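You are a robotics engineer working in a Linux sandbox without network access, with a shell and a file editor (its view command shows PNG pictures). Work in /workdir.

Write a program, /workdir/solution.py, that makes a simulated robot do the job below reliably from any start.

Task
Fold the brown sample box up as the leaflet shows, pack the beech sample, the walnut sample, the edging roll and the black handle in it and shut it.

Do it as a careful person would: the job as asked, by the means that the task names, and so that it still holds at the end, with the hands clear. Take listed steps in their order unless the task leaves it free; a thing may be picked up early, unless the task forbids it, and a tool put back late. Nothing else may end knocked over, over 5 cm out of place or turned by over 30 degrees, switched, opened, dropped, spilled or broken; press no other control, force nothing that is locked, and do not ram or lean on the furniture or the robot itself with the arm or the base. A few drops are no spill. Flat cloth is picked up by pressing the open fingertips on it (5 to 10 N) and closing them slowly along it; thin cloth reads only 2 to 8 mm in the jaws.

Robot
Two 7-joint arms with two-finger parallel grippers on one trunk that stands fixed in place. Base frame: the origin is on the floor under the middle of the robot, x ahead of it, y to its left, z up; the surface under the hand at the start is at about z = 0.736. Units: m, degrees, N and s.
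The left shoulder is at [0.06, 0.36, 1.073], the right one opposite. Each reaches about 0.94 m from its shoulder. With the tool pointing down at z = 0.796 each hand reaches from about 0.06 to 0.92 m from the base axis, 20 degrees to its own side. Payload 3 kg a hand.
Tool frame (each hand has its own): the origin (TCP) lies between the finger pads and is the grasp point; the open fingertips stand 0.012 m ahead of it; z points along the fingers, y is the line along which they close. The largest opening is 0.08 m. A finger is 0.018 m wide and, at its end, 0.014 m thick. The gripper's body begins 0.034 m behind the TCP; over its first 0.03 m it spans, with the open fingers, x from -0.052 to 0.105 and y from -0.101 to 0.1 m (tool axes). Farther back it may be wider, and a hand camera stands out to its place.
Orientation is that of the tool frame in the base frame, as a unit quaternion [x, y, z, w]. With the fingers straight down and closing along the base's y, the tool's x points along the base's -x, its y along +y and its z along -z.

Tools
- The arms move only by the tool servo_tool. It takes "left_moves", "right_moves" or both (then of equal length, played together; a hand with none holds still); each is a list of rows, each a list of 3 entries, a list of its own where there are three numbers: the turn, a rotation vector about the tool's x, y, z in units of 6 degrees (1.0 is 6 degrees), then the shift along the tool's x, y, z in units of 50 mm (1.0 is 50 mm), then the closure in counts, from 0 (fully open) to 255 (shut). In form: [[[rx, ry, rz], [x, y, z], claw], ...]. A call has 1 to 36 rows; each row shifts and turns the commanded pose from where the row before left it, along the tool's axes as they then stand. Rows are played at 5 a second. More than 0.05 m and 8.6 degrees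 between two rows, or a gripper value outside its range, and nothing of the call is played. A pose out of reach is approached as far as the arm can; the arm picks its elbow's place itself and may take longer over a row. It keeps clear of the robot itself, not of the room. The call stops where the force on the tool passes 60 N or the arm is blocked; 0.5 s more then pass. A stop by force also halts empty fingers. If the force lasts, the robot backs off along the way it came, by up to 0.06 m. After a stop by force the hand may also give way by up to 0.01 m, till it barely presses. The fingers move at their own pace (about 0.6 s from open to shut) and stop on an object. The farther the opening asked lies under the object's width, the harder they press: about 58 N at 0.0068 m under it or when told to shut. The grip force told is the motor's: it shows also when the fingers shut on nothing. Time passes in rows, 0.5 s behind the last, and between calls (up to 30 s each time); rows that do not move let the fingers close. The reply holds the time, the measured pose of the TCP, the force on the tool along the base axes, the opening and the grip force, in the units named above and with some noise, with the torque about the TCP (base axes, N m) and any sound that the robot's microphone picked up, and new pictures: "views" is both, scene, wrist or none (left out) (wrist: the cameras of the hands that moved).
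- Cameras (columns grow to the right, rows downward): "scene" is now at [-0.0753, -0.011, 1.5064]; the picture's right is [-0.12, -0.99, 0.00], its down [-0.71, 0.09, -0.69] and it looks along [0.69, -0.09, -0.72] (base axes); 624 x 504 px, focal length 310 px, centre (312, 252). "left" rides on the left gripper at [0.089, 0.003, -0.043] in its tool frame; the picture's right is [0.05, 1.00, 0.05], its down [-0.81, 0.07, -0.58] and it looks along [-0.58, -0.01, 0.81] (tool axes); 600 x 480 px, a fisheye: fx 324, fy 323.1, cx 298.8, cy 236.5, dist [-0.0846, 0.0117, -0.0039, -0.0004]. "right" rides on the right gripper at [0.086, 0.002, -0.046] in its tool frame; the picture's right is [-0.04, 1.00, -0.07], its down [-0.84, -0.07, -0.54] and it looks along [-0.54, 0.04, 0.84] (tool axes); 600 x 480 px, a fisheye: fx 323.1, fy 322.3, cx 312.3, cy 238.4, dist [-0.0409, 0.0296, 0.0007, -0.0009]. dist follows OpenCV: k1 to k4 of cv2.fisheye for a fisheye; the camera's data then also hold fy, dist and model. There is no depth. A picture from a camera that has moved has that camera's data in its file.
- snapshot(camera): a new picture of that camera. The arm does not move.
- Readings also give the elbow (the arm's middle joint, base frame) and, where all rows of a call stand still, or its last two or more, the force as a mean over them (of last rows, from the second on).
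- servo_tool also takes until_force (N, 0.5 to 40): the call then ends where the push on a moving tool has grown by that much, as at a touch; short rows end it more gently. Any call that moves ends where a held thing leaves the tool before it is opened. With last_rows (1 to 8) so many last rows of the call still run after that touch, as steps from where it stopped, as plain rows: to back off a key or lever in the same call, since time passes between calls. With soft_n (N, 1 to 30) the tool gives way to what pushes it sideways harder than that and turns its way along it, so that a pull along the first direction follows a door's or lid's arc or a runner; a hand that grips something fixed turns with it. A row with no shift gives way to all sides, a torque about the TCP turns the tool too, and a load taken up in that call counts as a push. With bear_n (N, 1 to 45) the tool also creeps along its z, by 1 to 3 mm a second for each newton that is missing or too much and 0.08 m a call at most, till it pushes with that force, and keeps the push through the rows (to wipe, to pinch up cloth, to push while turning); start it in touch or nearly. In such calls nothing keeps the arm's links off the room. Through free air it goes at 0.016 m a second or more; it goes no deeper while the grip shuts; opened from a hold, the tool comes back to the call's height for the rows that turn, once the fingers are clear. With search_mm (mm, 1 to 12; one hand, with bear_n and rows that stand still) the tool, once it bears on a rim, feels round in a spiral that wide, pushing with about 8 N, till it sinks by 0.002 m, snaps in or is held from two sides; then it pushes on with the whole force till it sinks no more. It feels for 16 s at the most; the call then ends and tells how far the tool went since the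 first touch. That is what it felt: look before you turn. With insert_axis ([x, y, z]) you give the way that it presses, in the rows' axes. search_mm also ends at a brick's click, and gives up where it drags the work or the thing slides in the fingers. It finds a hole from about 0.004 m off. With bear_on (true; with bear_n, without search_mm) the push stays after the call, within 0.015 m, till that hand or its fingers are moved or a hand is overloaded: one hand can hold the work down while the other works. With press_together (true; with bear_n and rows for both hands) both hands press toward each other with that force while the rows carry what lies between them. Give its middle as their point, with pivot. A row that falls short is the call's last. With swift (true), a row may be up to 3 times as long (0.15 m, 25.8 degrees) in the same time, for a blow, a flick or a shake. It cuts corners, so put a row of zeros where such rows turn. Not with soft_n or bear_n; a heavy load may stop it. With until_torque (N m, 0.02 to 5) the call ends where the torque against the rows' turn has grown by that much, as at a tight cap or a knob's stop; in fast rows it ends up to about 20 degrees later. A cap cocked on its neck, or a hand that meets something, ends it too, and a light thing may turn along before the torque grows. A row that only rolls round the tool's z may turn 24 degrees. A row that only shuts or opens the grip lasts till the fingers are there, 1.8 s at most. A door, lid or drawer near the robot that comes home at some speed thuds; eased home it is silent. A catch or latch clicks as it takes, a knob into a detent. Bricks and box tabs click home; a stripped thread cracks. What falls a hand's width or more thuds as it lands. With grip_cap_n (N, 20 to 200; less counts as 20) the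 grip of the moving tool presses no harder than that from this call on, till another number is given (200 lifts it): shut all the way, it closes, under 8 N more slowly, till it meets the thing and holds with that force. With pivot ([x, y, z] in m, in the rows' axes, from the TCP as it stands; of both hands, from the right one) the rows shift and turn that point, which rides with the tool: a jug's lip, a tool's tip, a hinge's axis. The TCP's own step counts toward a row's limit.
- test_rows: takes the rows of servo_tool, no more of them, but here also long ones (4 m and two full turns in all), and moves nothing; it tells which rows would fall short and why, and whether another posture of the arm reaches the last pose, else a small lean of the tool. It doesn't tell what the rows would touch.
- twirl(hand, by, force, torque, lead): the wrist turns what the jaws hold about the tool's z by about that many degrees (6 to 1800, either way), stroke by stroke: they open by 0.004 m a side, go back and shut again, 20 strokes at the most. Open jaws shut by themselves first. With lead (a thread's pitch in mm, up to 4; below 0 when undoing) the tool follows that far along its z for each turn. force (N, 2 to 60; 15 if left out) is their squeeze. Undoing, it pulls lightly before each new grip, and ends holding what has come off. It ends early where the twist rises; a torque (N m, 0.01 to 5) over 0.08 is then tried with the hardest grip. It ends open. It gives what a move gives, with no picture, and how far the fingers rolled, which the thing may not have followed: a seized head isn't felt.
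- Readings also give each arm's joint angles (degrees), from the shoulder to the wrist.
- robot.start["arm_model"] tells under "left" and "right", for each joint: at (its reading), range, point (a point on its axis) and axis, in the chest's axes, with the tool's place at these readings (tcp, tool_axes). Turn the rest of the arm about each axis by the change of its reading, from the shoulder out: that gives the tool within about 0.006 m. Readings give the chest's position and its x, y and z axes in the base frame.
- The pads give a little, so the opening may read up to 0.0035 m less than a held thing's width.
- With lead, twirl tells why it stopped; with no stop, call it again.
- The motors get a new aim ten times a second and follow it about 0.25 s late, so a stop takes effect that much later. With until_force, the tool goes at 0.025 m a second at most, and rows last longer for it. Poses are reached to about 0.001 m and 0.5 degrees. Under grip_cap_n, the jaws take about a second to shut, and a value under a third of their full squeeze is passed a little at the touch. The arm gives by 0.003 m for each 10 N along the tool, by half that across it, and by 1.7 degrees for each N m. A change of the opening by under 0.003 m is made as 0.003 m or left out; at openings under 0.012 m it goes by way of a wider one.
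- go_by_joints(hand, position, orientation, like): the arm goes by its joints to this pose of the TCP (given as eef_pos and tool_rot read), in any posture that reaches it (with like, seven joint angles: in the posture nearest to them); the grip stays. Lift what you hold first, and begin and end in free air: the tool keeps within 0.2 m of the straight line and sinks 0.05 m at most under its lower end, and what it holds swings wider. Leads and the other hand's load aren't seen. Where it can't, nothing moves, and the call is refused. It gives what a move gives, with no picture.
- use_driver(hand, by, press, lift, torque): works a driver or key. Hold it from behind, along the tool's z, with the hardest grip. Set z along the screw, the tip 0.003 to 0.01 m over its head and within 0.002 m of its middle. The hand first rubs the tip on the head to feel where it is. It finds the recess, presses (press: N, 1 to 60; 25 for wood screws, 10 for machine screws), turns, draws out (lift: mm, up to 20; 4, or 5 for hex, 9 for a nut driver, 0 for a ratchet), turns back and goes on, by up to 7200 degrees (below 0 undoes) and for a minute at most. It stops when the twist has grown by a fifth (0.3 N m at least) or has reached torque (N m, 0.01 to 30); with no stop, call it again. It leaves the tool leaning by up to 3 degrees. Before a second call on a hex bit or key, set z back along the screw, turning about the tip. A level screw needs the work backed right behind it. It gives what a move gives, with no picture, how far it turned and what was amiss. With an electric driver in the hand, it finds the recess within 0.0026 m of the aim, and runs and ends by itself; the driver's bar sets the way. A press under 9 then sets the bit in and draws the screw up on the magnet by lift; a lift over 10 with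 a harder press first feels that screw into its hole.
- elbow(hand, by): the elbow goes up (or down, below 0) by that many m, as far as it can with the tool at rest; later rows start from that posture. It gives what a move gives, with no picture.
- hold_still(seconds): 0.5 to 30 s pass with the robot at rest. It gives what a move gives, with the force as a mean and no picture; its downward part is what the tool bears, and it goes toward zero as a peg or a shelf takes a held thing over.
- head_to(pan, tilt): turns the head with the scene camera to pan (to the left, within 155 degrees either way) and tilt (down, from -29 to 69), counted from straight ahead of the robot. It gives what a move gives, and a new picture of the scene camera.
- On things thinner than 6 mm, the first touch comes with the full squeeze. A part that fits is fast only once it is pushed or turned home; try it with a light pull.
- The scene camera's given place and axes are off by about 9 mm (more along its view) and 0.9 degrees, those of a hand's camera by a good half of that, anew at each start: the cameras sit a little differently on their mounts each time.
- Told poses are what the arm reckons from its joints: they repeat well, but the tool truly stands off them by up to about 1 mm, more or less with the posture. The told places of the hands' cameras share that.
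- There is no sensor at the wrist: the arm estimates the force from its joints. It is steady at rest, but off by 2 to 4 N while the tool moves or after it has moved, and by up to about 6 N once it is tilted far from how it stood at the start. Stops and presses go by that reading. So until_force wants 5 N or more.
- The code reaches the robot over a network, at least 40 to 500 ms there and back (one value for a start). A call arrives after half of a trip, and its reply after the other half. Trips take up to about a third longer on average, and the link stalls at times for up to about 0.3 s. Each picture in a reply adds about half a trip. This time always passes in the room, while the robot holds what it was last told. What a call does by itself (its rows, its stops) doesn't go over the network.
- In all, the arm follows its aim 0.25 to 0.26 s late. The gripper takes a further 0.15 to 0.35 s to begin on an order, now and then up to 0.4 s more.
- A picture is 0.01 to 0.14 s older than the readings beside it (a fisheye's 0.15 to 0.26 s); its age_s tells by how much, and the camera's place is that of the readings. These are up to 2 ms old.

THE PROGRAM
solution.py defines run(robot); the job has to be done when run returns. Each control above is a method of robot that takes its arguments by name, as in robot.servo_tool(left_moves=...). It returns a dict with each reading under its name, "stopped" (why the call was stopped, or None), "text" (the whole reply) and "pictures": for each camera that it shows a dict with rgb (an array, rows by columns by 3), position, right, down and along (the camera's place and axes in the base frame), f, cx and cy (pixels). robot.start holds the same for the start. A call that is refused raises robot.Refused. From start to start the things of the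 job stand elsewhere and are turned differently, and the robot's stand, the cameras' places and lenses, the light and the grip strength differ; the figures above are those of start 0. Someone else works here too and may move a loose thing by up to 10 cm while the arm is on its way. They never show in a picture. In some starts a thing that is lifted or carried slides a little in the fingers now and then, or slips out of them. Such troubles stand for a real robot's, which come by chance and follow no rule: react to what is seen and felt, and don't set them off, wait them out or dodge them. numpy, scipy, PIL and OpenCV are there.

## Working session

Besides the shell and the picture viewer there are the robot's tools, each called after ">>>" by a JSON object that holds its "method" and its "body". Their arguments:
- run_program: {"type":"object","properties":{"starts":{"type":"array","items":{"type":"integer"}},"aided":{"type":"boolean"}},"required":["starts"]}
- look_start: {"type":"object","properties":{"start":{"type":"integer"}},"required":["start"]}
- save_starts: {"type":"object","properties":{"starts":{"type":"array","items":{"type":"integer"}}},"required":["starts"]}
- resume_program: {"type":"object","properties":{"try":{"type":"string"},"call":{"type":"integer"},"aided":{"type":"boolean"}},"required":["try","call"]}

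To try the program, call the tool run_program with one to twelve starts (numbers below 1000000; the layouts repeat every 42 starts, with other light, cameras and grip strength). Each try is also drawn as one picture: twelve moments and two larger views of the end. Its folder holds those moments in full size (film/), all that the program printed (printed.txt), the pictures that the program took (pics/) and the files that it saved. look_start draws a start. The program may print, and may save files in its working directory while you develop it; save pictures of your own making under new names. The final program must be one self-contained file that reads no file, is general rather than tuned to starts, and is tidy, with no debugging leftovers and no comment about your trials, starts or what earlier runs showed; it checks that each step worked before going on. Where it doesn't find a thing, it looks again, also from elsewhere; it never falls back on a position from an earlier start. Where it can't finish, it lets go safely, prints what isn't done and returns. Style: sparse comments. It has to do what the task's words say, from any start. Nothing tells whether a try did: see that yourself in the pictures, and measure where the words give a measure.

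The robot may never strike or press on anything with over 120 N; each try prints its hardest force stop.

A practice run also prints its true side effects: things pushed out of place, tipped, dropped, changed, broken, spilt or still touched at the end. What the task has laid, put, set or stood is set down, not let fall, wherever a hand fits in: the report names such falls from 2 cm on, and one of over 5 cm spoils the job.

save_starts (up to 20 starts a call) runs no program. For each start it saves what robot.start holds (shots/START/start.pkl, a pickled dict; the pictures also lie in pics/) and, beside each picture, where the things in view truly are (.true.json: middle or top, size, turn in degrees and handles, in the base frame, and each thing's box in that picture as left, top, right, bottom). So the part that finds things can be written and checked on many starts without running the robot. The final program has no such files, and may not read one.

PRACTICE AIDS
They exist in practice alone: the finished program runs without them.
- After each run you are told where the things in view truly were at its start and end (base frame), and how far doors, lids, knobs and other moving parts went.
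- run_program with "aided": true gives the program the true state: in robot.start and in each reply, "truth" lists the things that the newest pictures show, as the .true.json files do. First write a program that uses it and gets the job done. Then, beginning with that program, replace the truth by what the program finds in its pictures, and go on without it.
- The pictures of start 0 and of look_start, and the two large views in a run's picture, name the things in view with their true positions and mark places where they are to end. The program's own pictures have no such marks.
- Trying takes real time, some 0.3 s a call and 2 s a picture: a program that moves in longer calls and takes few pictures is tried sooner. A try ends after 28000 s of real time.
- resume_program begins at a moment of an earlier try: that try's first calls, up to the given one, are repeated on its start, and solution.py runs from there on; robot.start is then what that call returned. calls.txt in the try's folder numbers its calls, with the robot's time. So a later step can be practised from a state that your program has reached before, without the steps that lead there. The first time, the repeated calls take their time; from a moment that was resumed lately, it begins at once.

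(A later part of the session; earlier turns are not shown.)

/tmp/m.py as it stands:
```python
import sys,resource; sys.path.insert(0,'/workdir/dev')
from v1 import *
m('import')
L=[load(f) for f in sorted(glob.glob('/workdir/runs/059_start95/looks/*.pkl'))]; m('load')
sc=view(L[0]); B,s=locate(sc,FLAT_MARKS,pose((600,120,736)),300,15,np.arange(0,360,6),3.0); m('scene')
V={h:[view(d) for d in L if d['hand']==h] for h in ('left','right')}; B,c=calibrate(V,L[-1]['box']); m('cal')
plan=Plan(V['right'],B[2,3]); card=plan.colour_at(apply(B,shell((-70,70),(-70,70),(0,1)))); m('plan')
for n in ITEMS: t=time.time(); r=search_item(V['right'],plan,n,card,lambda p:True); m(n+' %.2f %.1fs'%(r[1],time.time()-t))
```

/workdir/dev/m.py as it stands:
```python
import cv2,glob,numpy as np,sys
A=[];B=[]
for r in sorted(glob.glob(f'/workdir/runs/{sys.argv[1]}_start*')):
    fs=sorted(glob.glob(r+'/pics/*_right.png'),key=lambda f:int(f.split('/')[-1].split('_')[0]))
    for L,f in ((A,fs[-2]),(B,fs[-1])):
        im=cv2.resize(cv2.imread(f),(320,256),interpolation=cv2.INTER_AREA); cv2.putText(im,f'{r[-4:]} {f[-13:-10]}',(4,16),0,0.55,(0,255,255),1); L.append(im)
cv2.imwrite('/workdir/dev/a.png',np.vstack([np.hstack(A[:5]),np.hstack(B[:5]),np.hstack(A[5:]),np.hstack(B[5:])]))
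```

>>> {"method": "run_program", "body": {"starts": [1040,1041,1042,1043,1044,1045,1046,1047,1048,1049]}}

```text
start 1040: the program ran to its end; ended at 1172 s after 649 calls; force stops 0; side effects: none; picture: runs/115_start1040/film.png
truly, at the start (base frame, m): brown sample box middle [0.56, 0.121, 0.749], turned 100.0 degrees; beech sample middle [0.496, -0.171, 0.757], turned 150.0 degrees; brown sample box inside top [0.558, 0.121, 0.751], turned 100.0 degrees; walnut sample middle [0.698, -0.28, 0.757], turned -158.0 degrees; edging roll middle [0.683, -0.053, 0.757], turned 40.0 degrees; black handle middle [0.663, -0.179, 0.754], turned -16.0 degrees; brown sample box right side middle [0.54, 0.231, 0.749], turned to 0.0 degrees (shut 90.0, open 0.0); brown sample box right front ear middle [0.646, 0.25, 0.749], turned to -0.0 degrees (shut 90.0, open 0.0); brown sample box front wall middle [0.664, 0.14, 0.749], turned to -0.0 degrees (shut 90.0, open 0.0); brown sample box wall top middle [0.692, 0.145, 0.749], turned to -0.0 degrees (shut 90.0, open 0.0); brown sample box inner wall middle [0.719, 0.15, 0.749], turned to 0.0 degrees (shut 90.0, open 0.0); brown sample box right back ear middle [0.436, 0.212, 0.749], turned to 0.0 degrees (shut 90.0, open 0.0); brown sample box back wall middle [0.455, 0.103, 0.749], turned to -0.0 degrees (shut 90.0, open 0.0); brown sample box left side middle [0.58, 0.012, 0.749], turned to 0.0 degrees (shut 90.0, open 0.0); brown sample box left front ear middle [0.685, 0.031, 0.749], turned to -0.0 degrees (shut 90.0, open 0.0); aerial coupler middle [0.457, -0.555, 0.767], turned -95.0 degrees
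truly, at the end (base frame, m): aerial coupler middle [0.457, -0.555, 0.767], turned -95.0 degrees; large grommet cover middle [0.525, -0.573, 0.766], turned -95.0 degrees; large grommet middle [0.61, -0.581, 0.763], turned -95.0 degrees
truly, parts that move: brown sample box right side turns from 90 (shut) to 0 (open) degrees: 0 at the start, 0 to 153 on the way, 91.4 at the end; brown sample box right front ear turns from 90 (shut) to 0 (open) degrees: -0 at the start, -52.9 to 147.3 on the way, 89.6 at the end; brown sample box front wall turns from 90 (shut) to 0 (open) degrees: -0 at the start, -0 to 91 on the way, 89.4 at the end; brown sample box wall top turns from 90 (shut) to 0 (open) degrees: -0 at the start, -0 to 98 on the way, 93 at the end; brown sample box inner wall turns from 90 (shut) to 0 (open) degrees: 0 at the start, 0 to 104.2 on the way, 86.1 at the end; brown sample box right back ear turns from 90 (shut) to 0 (open) degrees: 0 at the start, -52.9 to 155.6 on the way, 89.5 at the end; brown sample box back wall turns from 90 (shut) to 0 (open) degrees: -0 at the start, -1.4 to 90.6 on the way, 87.5 at the end; brown sample box left side turns from 90 (shut) to 0 (open) degrees: 0 at the start, 0 to 153.3 on the way, 90.9 at the end
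The box is folded, packed and shut.

start 1041: the program ran to its end; ended at 1278 s after 682 calls; force stops 0; side effects: none; picture: runs/115_start1041/film.png
truly, at the start (base frame, m): brown sample box middle [0.596, 0.166, 0.746], turned 61.0 degrees; beech sample middle [0.637, -0.118, 0.754], turned -160.0 degrees; brown sample box inside top [0.594, 0.167, 0.748], turned 61.0 degrees; walnut sample middle [0.684, -0.234, 0.754], turned 179.0 degrees; edging roll middle [0.51, -0.037, 0.754], turned -18.0 degrees; black handle middle [0.813, -0.03, 0.75], turned -13.0 degrees; brown sample box right back ear middle [0.557, 0.314, 0.746], turned to 0.0 degrees (shut 90.0, open 0.0); brown sample box back wall middle [0.503, 0.217, 0.746], turned to -0.0 degrees (shut 90.0, open 0.0); brown sample box right lid wing middle [0.46, 0.356, 0.746], turned to 0.0 degrees (shut 90.0, open 0.0); brown sample box right side middle [0.65, 0.263, 0.746], turned to 0.0 degrees (shut 90.0, open 0.0); brown sample box lid middle [0.414, 0.266, 0.746], turned to 0.0 degrees (shut 90.0, open 0.0); brown sample box left back ear middle [0.45, 0.12, 0.746], turned to 0.0 degrees (shut 90.0, open 0.0); aerial coupler middle [0.487, -0.45, 0.763], turned -94.0 degrees; brown sample box left lid wing middle [0.363, 0.179, 0.746], turned to 0.0 degrees (shut 90.0, open 0.0); brown sample box lid flap middle [0.33, 0.312, 0.746], turned to 0.0 degrees (shut 90.0, open 0.0); brown sample box left side middle [0.542, 0.068, 0.746], turned to 0.0 degrees (shut 90.0, open 0.0)
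truly, at the end (base frame, m): brown sample box middle [0.546, 0.064, 0.746], turned 10.0 degrees; aerial coupler middle [0.487, -0.45, 0.763], turned -94.0 degrees; large grommet cover middle [0.556, -0.467, 0.762], turned -94.0 degrees; large grommet middle [0.641, -0.474, 0.759], turned -94.0 degrees
truly, parts that move: brown sample box right back ear turns from 90 (shut) to 0 (open) degrees: 0 at the start, -47.3 to 154.4 on the way, 89.5 at the end; brown sample box back wall turns from 90 (shut) to 0 (open) degrees: -0 at the start, -1.4 to 90.5 on the way, 87.5 at the end; brown sample box right lid wing turns from 90 (shut) to 0 (open) degrees: 0 at the start, 0 to 156.3 on the way, 92.5 at the end; brown sample box right side turns from 90 (shut) to 0 (open) degrees: 0 at the start, 0 to 151.5 on the way, 91.5 at the end; brown sample box lid turns from 90 (shut) to 0 (open) degrees: 0 at the start, -2.8 to 93.3 on the way, 93.3 at the end; brown sample box left back ear turns from 90 (shut) to 0 (open) degrees: 0 at the start, -46.2 to 153.7 on the way, 89.5 at the end; brown sample box left lid wing turns from 90 (shut) to 0 (open) degrees: 0 at the start, 0 to 153.8 on the way, 91 at the end; brown sample box lid flap turns from 90 (shut) to 0 (open) degrees: 0 at the start, -0.4 to 105.8 on the way, 86.4 at the end
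The box is folded, packed and shut.

start 1042: the program ran to its end; ended at 1249 s after 706 calls; force stops 0; side effects: none; picture: runs/115_start1042/film.png
truly, at the start (base frame, m): brown sample box middle [0.662, -0.063, 0.736], turned 105.0 degrees; beech sample middle [0.855, -0.215, 0.744], turned -124.0 degrees; brown sample box inside top [0.661, -0.064, 0.738], turned 105.0 degrees; walnut sample middle [0.622, -0.313, 0.744], turned 12.0 degrees; edging roll middle [0.803, -0.357, 0.744], turned -124.0 degrees; black handle middle [0.665, -0.276, 0.741], turned -166.0 degrees; brown sample box right back ear middle [0.531, 0.017, 0.736], turned to 0.0 degrees (shut 90.0, open 0.0); brown sample box right side middle [0.633, 0.044, 0.736], turned to 0.0 degrees (shut 90.0, open 0.0); brown sample box right lid wing middle [0.433, -0.02, 0.736], turned to 0.0 degrees (shut 90.0, open 0.0); brown sample box back wall middle [0.56, -0.091, 0.736], turned to -0.0 degrees (shut 90.0, open 0.0); brown sample box lid middle [0.462, -0.117, 0.736], turned to 0.0 degrees (shut 90.0, open 0.0); brown sample box right front ear middle [0.737, 0.072, 0.736], turned to -0.0 degrees (shut 90.0, open 0.0); brown sample box left lid wing middle [0.485, -0.215, 0.736], turned to 0.0 degrees (shut 90.0, open 0.0); brown sample box lid flap middle [0.369, -0.142, 0.736], turned to 0.0 degrees (shut 90.0, open 0.0); brown sample box front wall middle [0.765, -0.035, 0.736], turned to -0.0 degrees (shut 90.0, open 0.0); brown sample box left back ear middle [0.589, -0.198, 0.736], turned to 0.0 degrees (shut 90.0, open 0.0)
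truly, at the end (base frame, m): aerial coupler middle [0.526, -0.593, 0.754], turned -92.0 degrees; large grommet cover middle [0.596, -0.607, 0.753], turned -92.0 degrees; large grommet middle [0.681, -0.61, 0.75], turned -92.0 degrees
truly, parts that move: brown sample box right back ear turns from 90 (shut) to 0 (open) degrees: 0 at the start, -51.3 to 154.5 on the way, 89.5 at the end; brown sample box right side turns from 90 (shut) to 0 (open) degrees: 0 at the start, 0 to 152.6 on the way, 91.5 at the end; brown sample box right lid wing turns from 90 (shut) to 0 (open) degrees: 0 at the start, 0 to 155.2 on the way, 91.7 at the end; brown sample box back wall turns from 90 (shut) to 0 (open) degrees: -0 at the start, -1.3 to 90.5 on the way, 87.4 at the end; brown sample box lid turns from 90 (shut) to 0 (open) degrees: 0 at the start, -2.5 to 92.7 on the way, 92.7 at the end; brown sample box right front ear turns from 90 (shut) to 0 (open) degrees: -0 at the start, -51.3 to 147.8 on the way, 89.6 at the end; brown sample box left lid wing turns from 90 (shut) to 0 (open) degrees: 0 at the start, 0 to 156.5 on the way, 92.4 at the end; brown sample box lid flap turns from 90 (shut) to 0 (open) degrees: 0 at the start, 0 to 106.7 on the way, 87 at the end
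The box is folded, packed and shut.

start 1043: the program ran to its end; ended at 1368 s after 737 calls; force stops 0; side effects: none; picture: runs/115_start1043/film.png
truly, at the start (base frame, m): brown sample box middle [0.632, 0.199, 0.744], turned 66.0 degrees; beech sample middle [0.731, -0.087, 0.752], turned 31.0 degrees; brown sample box inside top [0.631, 0.2, 0.746], turned 66.0 degrees; walnut sample middle [0.562, -0.091, 0.752], turned 49.0 degrees; edging roll middle [0.676, -0.246, 0.752], turned -141.0 degrees; black handle middle [0.848, -0.112, 0.748], turned 163.0 degrees; brown sample box left back ear middle [0.49, 0.141, 0.744], turned to 0.0 degrees (shut 90.0, open 0.0); brown sample box back wall middle [0.535, 0.243, 0.744], turned to -0.0 degrees (shut 90.0, open 0.0); brown sample box left lid wing middle [0.399, 0.194, 0.744], turned to 0.0 degrees (shut 90.0, open 0.0); brown sample box left side middle [0.586, 0.098, 0.744], turned to 0.0 degrees (shut 90.0, open 0.0); brown sample box lid middle [0.443, 0.284, 0.744], turned to 0.0 degrees (shut 90.0, open 0.0); brown sample box right back ear middle [0.581, 0.344, 0.744], turned to 0.0 degrees (shut 90.0, open 0.0); brown sample box right lid wing middle [0.482, 0.378, 0.744], turned to 0.0 degrees (shut 90.0, open 0.0); brown sample box lid flap middle [0.355, 0.324, 0.744], turned to 0.0 degrees (shut 90.0, open 0.0); brown sample box left front ear middle [0.684, 0.054, 0.744], turned to -0.0 degrees (shut 90.0, open 0.0); brown sample box right side middle [0.678, 0.301, 0.744], turned to 0.0 degrees (shut 90.0, open 0.0)
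truly, at the end (base frame, m): brown sample box middle [0.547, 0.063, 0.744], turned 10.0 degrees; aerial coupler middle [0.531, -0.489, 0.761], turned -92.0 degrees; large grommet cover middle [0.601, -0.503, 0.76], turned -92.0 degrees; large grommet middle [0.686, -0.506, 0.757], turned -92.0 degrees
truly, parts that move: brown sample box left back ear turns from 90 (shut) to 0 (open) degrees: 0 at the start, -61.2 to 154 on the way, 89.5 at the end; brown sample box back wall turns from 90 (shut) to 0 (open) degrees: -0 at the start, -1.3 to 90.5 on the way, 87.4 at the end; brown sample box left lid wing turns from 90 (shut) to 0 (open) degrees: 0 at the start, 0 to 155.5 on the way, 91.7 at the end; brown sample box left side turns from 90 (shut) to 0 (open) degrees: 0 at the start, 0 to 155.5 on the way, 90.8 at the end; brown sample box lid turns from 90 (shut) to 0 (open) degrees: 0 at the start, -2.7 to 92.5 on the way, 92.5 at the end; brown sample box right back ear turns from 90 (shut) to 0 (open) degrees: 0 at the start, -48.6 to 153.2 on the way, 89.5 at the end; brown sample box right lid wing turns from 90 (shut) to 0 (open) degrees: 0 at the start, 0 to 154.2 on the way, 91.2 at the end; brown sample box lid flap turns from 90 (shut) to 0 (open) degrees: 0 at the start, -0.4 to 105.5 on the way, 87.1 at the end
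The box is folded, packed and shut.

start 1044: the program ran to its end; ended at 1213 s after 652 calls; force stops 0; side effects: none; picture: runs/115_start1044/film.png
truly, at the start (base frame, m): brown sample box middle [0.666, 0.176, 0.74], turned 57.0 degrees; beech sample middle [0.79, -0.261, 0.748], turned -165.0 degrees; brown sample box inside top [0.664, 0.177, 0.742], turned 57.0 degrees; walnut sample middle [0.649, -0.258, 0.748], turned -45.0 degrees; edging roll middle [0.694, -0.039, 0.749], turned 137.0 degrees; black handle middle [0.515, -0.073, 0.745], turned -156.0 degrees; brown sample box back wall middle [0.576, 0.233, 0.74], turned to -0.0 degrees (shut 90.0, open 0.0); brown sample box right side middle [0.726, 0.269, 0.74], turned to 0.0 degrees (shut 90.0, open 0.0); brown sample box right back ear middle [0.637, 0.326, 0.74], turned to 0.0 degrees (shut 90.0, open 0.0); brown sample box left side middle [0.606, 0.082, 0.74], turned to 0.0 degrees (shut 90.0, open 0.0); brown sample box left front ear middle [0.696, 0.024, 0.74], turned to -0.0 degrees (shut 90.0, open 0.0); brown sample box left back ear middle [0.517, 0.139, 0.74], turned to 0.0 degrees (shut 90.0, open 0.0); brown sample box front wall middle [0.755, 0.118, 0.74], turned to -0.0 degrees (shut 90.0, open 0.0); brown sample box lid middle [0.491, 0.288, 0.74], turned to 0.0 degrees (shut 90.0, open 0.0); brown sample box wall top middle [0.779, 0.103, 0.74], turned to -0.0 degrees (shut 90.0, open 0.0); brown sample box right front ear middle [0.816, 0.211, 0.74], turned to -0.0 degrees (shut 90.0, open 0.0)
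truly, at the end (base frame, m): brown sample box middle [0.545, 0.064, 0.74], turned 10.0 degrees; aerial coupler middle [0.508, -0.534, 0.757], turned -96.0 degrees; large grommet cover middle [0.577, -0.554, 0.756], turned -96.0 degrees; large grommet middle [0.661, -0.563, 0.753], turned -96.0 degrees
truly, parts that move: brown sample box back wall turns from 90 (shut) to 0 (open) degrees: -0 at the start, -1.3 to 90.5 on the way, 87.4 at the end; brown sample box right side turns from 90 (shut) to 0 (open) degrees: 0 at the start, 0 to 153.3 on the way, 91 at the end; brown sample box right back ear turns from 90 (shut) to 0 (open) degrees: 0 at the start, -54.2 to 154.6 on the way, 89.5 at the end; brown sample box left side turns from 90 (shut) to 0 (open) degrees: 0 at the start, 0 to 152.3 on the way, 90.5 at the end; brown sample box left front ear turns from 90 (shut) to 0 (open) degrees: -0 at the start, -50.4 to 150.3 on the way, 89.6 at the end; brown sample box left back ear turns from 90 (shut) to 0 (open) degrees: 0 at the start, -50.4 to 153.4 on the way, 89.5 at the end; brown sample box front wall turns from 90 (shut) to 0 (open) degrees: -0 at the start, -0.1 to 90.9 on the way, 89.4 at the end; brown sample box lid turns from 90 (shut) to 0 (open) degrees: 0 at the start, -2.8 to 92.2 on the way, 92.2 at the end
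The box is folded, packed and shut.

start 1045: the program ran to its end; ended at 1249 s after 633 calls; force stops 0; side effects: none; picture: runs/115_start1045/film.png
truly, at the start (base frame, m): brown sample box middle [0.568, 0.213, 0.743], turned -11.0 degrees; beech sample middle [0.519, -0.021, 0.75], turned -96.0 degrees; brown sample box inside top [0.568, 0.215, 0.744], turned -11.0 degrees; walnut sample middle [0.769, -0.123, 0.75], turned 1.0 degrees; edging roll middle [0.679, -0.106, 0.751], turned 156.0 degrees; black handle middle [0.643, -0.233, 0.747], turned 2.0 degrees; brown sample box left side middle [0.459, 0.234, 0.743], turned to 0.0 degrees (shut 90.0, open 0.0); brown sample box left front ear middle [0.439, 0.128, 0.743], turned to -0.0 degrees (shut 90.0, open 0.0); brown sample box front wall middle [0.548, 0.109, 0.743], turned to -0.0 degrees (shut 90.0, open 0.0); brown sample box left back ear middle [0.479, 0.338, 0.743], turned to 0.0 degrees (shut 90.0, open 0.0); brown sample box wall top middle [0.543, 0.081, 0.743], turned to -0.0 degrees (shut 90.0, open 0.0); brown sample box back wall middle [0.588, 0.318, 0.743], turned to -0.0 degrees (shut 90.0, open 0.0); brown sample box inner wall middle [0.538, 0.055, 0.743], turned to 0.0 degrees (shut 90.0, open 0.0); brown sample box right side middle [0.677, 0.192, 0.743], turned to 0.0 degrees (shut 90.0, open 0.0); brown sample box right front ear middle [0.657, 0.087, 0.743], turned to -0.0 degrees (shut 90.0, open 0.0); brown sample box right back ear middle [0.697, 0.296, 0.743], turned to 0.0 degrees (shut 90.0, open 0.0)
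truly, at the end (base frame, m): brown sample box middle [0.547, 0.067, 0.743], turned 10.0 degrees; aerial coupler middle [0.485, -0.454, 0.76], turned -90.0 degrees; large grommet cover middle [0.555, -0.467, 0.759], turned -90.0 degrees; large grommet middle [0.64, -0.467, 0.756], turned -90.0 degrees
truly, parts that move: brown sample box left side turns from 90 (shut) to 0 (open) degrees: 0 at the start, 0 to 155.1 on the way, 89.9 at the end; brown sample box left front ear turns from 90 (shut) to 0 (open) degrees: -0 at the start, -60.1 to 146.5 on the way, 89.6 at the end; brown sample box front wall turns from 90 (shut) to 0 (open) degrees: -0 at the start, -0 to 91 on the way, 89.4 at the end; brown sample box left back ear turns from 90 (shut) to 0 (open) degrees: 0 at the start, -60 to 154.4 on the way, 89.4 at the end; brown sample box wall top turns from 90 (shut) to 0 (open) degrees: -0 at the start, -0 to 96.1 on the way, 90.3 at the end; brown sample box back wall turns from 90 (shut) to 0 (open) degrees: -0 at the start, -1.4 to 90.5 on the way, 87.4 at the end; brown sample box inner wall turns from 90 (shut) to 0 (open) degrees: 0 at the start, 0 to 109.8 on the way, 88.9 at the end; brown sample box right side turns from 90 (shut) to 0 (open) degrees: 0 at the start, 0 to 153.8 on the way, 91.5 at the end
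The box is folded, packed and shut.

start 1046: the program ran to its end; ended at 1238 s after 677 calls; force stops 0; side effects: none; picture: runs/115_start1046/film.png
truly, at the start (base frame, m): brown sample box middle [0.622, 0.219, 0.739], turned 33.0 degrees; beech sample middle [0.61, -0.021, 0.746], turned -22.0 degrees; brown sample box inside top [0.621, 0.221, 0.74], turned 33.0 degrees; walnut sample middle [0.495, -0.07, 0.746], turned -141.0 degrees; edging roll middle [0.646, -0.157, 0.747], turned 109.0 degrees; black handle middle [0.703, -0.049, 0.744], turned 126.0 degrees; brown sample box back wall middle [0.565, 0.308, 0.739], turned to -0.0 degrees (shut 90.0, open 0.0); brown sample box left back ear middle [0.472, 0.248, 0.739], turned to 0.0 degrees (shut 90.0, open 0.0); brown sample box left side middle [0.529, 0.159, 0.739], turned to 0.0 degrees (shut 90.0, open 0.0); brown sample box lid middle [0.51, 0.393, 0.739], turned to 0.0 degrees (shut 90.0, open 0.0); brown sample box left lid wing middle [0.423, 0.341, 0.739], turned to 0.0 degrees (shut 90.0, open 0.0); brown sample box right back ear middle [0.658, 0.368, 0.739], turned to 0.0 degrees (shut 90.0, open 0.0); brown sample box right side middle [0.716, 0.279, 0.739], turned to 0.0 degrees (shut 90.0, open 0.0); brown sample box front wall middle [0.68, 0.13, 0.739], turned to -0.0 degrees (shut 90.0, open 0.0); brown sample box left front ear middle [0.587, 0.069, 0.739], turned to -0.0 degrees (shut 90.0, open 0.0); brown sample box right lid wing middle [0.593, 0.451, 0.739], turned to 0.0 degrees (shut 90.0, open 0.0)
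truly, at the end (base frame, m): brown sample box middle [0.546, 0.063, 0.739], turned 9.0 degrees; aerial coupler middle [0.593, -0.47, 0.756], turned -84.0 degrees; large grommet cover middle [0.664, -0.475, 0.755], turned -84.0 degrees; large grommet middle [0.748, -0.466, 0.752], turned -84.0 degrees
truly, parts that move: brown sample box back wall turns from 90 (shut) to 0 (open) degrees: -0 at the start, -1.4 to 90.5 on the way, 87.4 at the end; brown sample box left back ear turns from 90 (shut) to 0 (open) degrees: 0 at the start, -55.3 to 154.2 on the way, 89.4 at the end; brown sample box left side turns from 90 (shut) to 0 (open) degrees: 0 at the start, 0 to 153.7 on the way, 89.8 at the end; brown sample box lid turns from 90 (shut) to 0 (open) degrees: 0 at the start, -2.9 to 92.8 on the way, 92.8 at the end; brown sample box left lid wing turns from 90 (shut) to 0 (open) degrees: 0 at the start, 0 to 155.5 on the way, 91.8 at the end; brown sample box right back ear turns from 90 (shut) to 0 (open) degrees: 0 at the start, -52.5 to 153.6 on the way, 89.5 at the end; brown sample box right side turns from 90 (shut) to 0 (open) degrees: 0 at the start, 0 to 152.9 on the way, 91.5 at the end; brown sample box front wall turns from 90 (shut) to 0 (open) degrees: -0 at the start, -0 to 90.9 on the way, 89.4 at the end
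The box is folded, packed and shut.

start 1047: the program ran to its end; ended at 1105 s after 604 calls; force stops 0; side effects: none; picture: runs/115_start1047/film.png
truly, at the start (base frame, m): brown sample box middle [0.559, 0.1, 0.75], turned 18.0 degrees; beech sample middle [0.752, -0.258, 0.758], turned -124.0 degrees; brown sample box inside top [0.558, 0.101, 0.752], turned 18.0 degrees; walnut sample middle [0.623, -0.312, 0.758], turned 61.0 degrees; edging roll middle [0.489, -0.311, 0.759], turned -6.0 degrees; black handle middle [0.581, -0.157, 0.755], turned -65.0 degrees; brown sample box right back ear middle [0.633, 0.234, 0.75], turned to 0.0 degrees (shut 90.0, open 0.0); brown sample box right side middle [0.665, 0.133, 0.75], turned to 0.0 degrees (shut 90.0, open 0.0); brown sample box back wall middle [0.527, 0.201, 0.75], turned to -0.0 degrees (shut 90.0, open 0.0); brown sample box right lid wing middle [0.591, 0.331, 0.75], turned to 0.0 degrees (shut 90.0, open 0.0); brown sample box lid middle [0.496, 0.297, 0.75], turned to 0.0 degrees (shut 90.0, open 0.0); brown sample box right front ear middle [0.697, 0.031, 0.75], turned to -0.0 degrees (shut 90.0, open 0.0); brown sample box front wall middle [0.591, -0.002, 0.75], turned to -0.0 degrees (shut 90.0, open 0.0); brown sample box left back ear middle [0.421, 0.167, 0.75], turned to 0.0 degrees (shut 90.0, open 0.0); leaflet middle [0.926, 0.111, 0.882], turned -93.0 degrees; brown sample box left side middle [0.453, 0.066, 0.75], turned to 0.0 degrees (shut 90.0, open 0.0)
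truly, at the end (base frame, m): aerial coupler middle [0.475, -0.561, 0.768], turned -93.0 degrees; large grommet cover middle [0.544, -0.577, 0.767], turned -93.0 degrees; large grommet middle [0.629, -0.582, 0.764], turned -93.0 degrees
truly, parts that move: brown sample box right back ear turns from 90 (shut) to 0 (open) degrees: 0 at the start, -55.3 to 154.3 on the way, 89.5 at the end; brown sample box right side turns from 90 (shut) to 0 (open) degrees: 0 at the start, 0 to 153.7 on the way, 91.5 at the end; brown sample box back wall turns from 90 (shut) to 0 (open) degrees: -0 at the start, -1.3 to 90.5 on the way, 87.3 at the end; brown sample box right lid wing turns from 90 (shut) to 0 (open) degrees: 0 at the start, 0 to 155.2 on the way, 91.6 at the end; brown sample box lid turns from 90 (shut) to 0 (open) degrees: 0 at the start, -2.5 to 91.7 on the way, 91.7 at the end; brown sample box right front ear turns from 90 (shut) to 0 (open) degrees: -0 at the start, -55.4 to 148.6 on the way, 89.6 at the end; brown sample box front wall turns from 90 (shut) to 0 (open) degrees: -0 at the start, -0 to 90.9 on the way, 89.4 at the end; brown sample box left back ear turns from 90 (shut) to 0 (open) degrees: 0 at the start, -59.7 to 154.5 on the way, 89.5 at the end
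The box is folded, packed and shut.

start 1048: the program ran to its end; ended at 1135 s after 607 calls; force stops 0; side effects: none; picture: runs/115_start1048/film.png
truly, at the start (base frame, m): brown sample box middle [0.54, -0.037, 0.733], turned 81.0 degrees; beech sample middle [0.827, -0.225, 0.74], turned 172.0 degrees; brown sample box inside top [0.538, -0.037, 0.735], turned 81.0 degrees; walnut sample middle [0.571, -0.335, 0.74], turned -32.0 degrees; edging roll middle [0.662, -0.399, 0.741], turned -72.0 degrees; black handle middle [0.83, -0.351, 0.738], turned -22.0 degrees; brown sample box back wall middle [0.435, -0.021, 0.733], turned to -0.0 degrees (shut 90.0, open 0.0); brown sample box right back ear middle [0.452, 0.088, 0.733], turned to 0.0 degrees (shut 90.0, open 0.0); brown sample box right side middle [0.556, 0.073, 0.733], turned to 0.0 degrees (shut 90.0, open 0.0); brown sample box lid middle [0.335, -0.006, 0.733], turned to -0.0 degrees (shut 90.0, open 0.0); brown sample box right lid wing middle [0.347, 0.094, 0.733], turned to 0.0 degrees (shut 90.0, open 0.0); brown sample box left back ear middle [0.419, -0.131, 0.733], turned to 0.0 degrees (shut 90.0, open 0.0); aerial coupler middle [0.507, -0.64, 0.751], turned -94.0 degrees; brown sample box left side middle [0.523, -0.147, 0.733], turned to 0.0 degrees (shut 90.0, open 0.0); brown sample box front wall middle [0.645, -0.053, 0.733], turned to -0.0 degrees (shut 90.0, open 0.0); brown sample box right front ear middle [0.663, 0.057, 0.733], turned to -0.0 degrees (shut 90.0, open 0.0)
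truly, at the end (base frame, m): brown sample box middle [0.548, 0.066, 0.733], turned 10.0 degrees; aerial coupler middle [0.507, -0.64, 0.751], turned -94.0 degrees; large grommet cover middle [0.576, -0.657, 0.75], turned -94.0 degrees; large grommet middle [0.661, -0.663, 0.747], turned -94.0 degrees
truly, parts that move: brown sample box back wall turns from 90 (shut) to 0 (open) degrees: -0 at the start, -1.4 to 90.5 on the way, 87.4 at the end; brown sample box right back ear turns from 90 (shut) to 0 (open) degrees: 0 at the start, -60 to 154.9 on the way, 89.5 at the end; brown sample box right side turns from 90 (shut) to 0 (open) degrees: 0 at the start, 0 to 155.1 on the way, 91.5 at the end; brown sample box lid turns from 90 (shut) to 0 (open) degrees: -0 at the start, -3.4 to 92.9 on the way, 92.9 at the end; brown sample box right lid wing turns from 90 (shut) to 0 (open) degrees: 0 at the start, 0 to 155.8 on the way, 91.4 at the end; brown sample box left back ear turns from 90 (shut) to 0 (open) degrees: 0 at the start, -57.4 to 153.7 on the way, 89.5 at the end; brown sample box left side turns from 90 (shut) to 0 (open) degrees: 0 at the start, 0 to 154.3 on the way, 90.7 at the end; brown sample box front wall turns from 90 (shut) to 0 (open) degrees: -0 at the start, -0 to 90.8 on the way, 89.4 at the end
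The box is folded, packed and shut.

start 1049: the program ran to its end; ended at 1216 s after 699 calls; force stops 0; side effects: none; picture: runs/115_start1049/film.png
truly, at the start (base frame, m): brown sample box middle [0.633, 0.256, 0.744], turned 23.0 degrees; beech sample middle [0.586, 0.042, 0.752], turned -174.0 degrees; brown sample box inside top [0.632, 0.257, 0.746], turned 23.0 degrees; walnut sample middle [0.787, 0.012, 0.752], turned -89.0 degrees; edging roll middle [0.642, -0.089, 0.752], turned 82.0 degrees; black handle middle [0.696, -0.008, 0.749], turned 46.0 degrees; brown sample box left back ear middle [0.49, 0.309, 0.744], turned to 0.0 degrees (shut 90.0, open 0.0); brown sample box left lid wing middle [0.458, 0.41, 0.744], turned to 0.0 degrees (shut 90.0, open 0.0); brown sample box back wall middle [0.591, 0.353, 0.744], turned to -0.0 degrees (shut 90.0, open 0.0); brown sample box lid middle [0.552, 0.446, 0.744], turned to 0.0 degrees (shut 90.0, open 0.0); brown sample box left side middle [0.531, 0.212, 0.744], turned to 0.0 degrees (shut 90.0, open 0.0); brown sample box lid flap middle [0.514, 0.535, 0.744], turned to 0.0 degrees (shut 90.0, open 0.0); brown sample box right lid wing middle [0.643, 0.489, 0.744], turned to 0.0 degrees (shut 90.0, open 0.0); brown sample box right back ear middle [0.694, 0.396, 0.744], turned to 0.0 degrees (shut 90.0, open 0.0); aerial coupler middle [0.544, -0.394, 0.761], turned -85.0 degrees; brown sample box left front ear middle [0.573, 0.113, 0.744], turned to -0.0 degrees (shut 90.0, open 0.0)
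truly, at the end (base frame, m): aerial coupler middle [0.544, -0.394, 0.761], turned -85.0 degrees; large grommet cover middle [0.615, -0.401, 0.76], turned -85.0 degrees; large grommet middle [0.7, -0.394, 0.757], turned -85.0 degrees
truly, parts that move: brown sample box left back ear turns from 90 (shut) to 0 (open) degrees: 0 at the start, -59.5 to 153 on the way, 89.4 at the end; brown sample box left lid wing turns from 90 (shut) to 0 (open) degrees: 0 at the start, 0 to 157.2 on the way, 92.8 at the end; brown sample box back wall turns from 90 (shut) to 0 (open) degrees: -0 at the start, -1.3 to 90.5 on the way, 87.4 at the end; brown sample box lid turns from 90 (shut) to 0 (open) degrees: 0 at the start, -2.6 to 92.9 on the way, 92.9 at the end; brown sample box left side turns from 90 (shut) to 0 (open) degrees: 0 at the start, 0 to 154.9 on the way, 90 at the end; brown sample box lid flap turns from 90 (shut) to 0 (open) degrees: 0 at the start, -0.5 to 103.6 on the way, 86.7 at the end; brown sample box right lid wing turns from 90 (shut) to 0 (open) degrees: 0 at the start, 0 to 154.7 on the way, 91.3 at the end; brown sample box right back ear turns from 90 (shut) to 0 (open) degrees: 0 at the start, -55.8 to 154.2 on the way, 89.5 at the end
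The box is folded, packed and shut.
```

```bash
cd /workdir && python3 dev/m.py 115 && cmp solution.py dev/solution_115.py && echo same
```

```text
same
```

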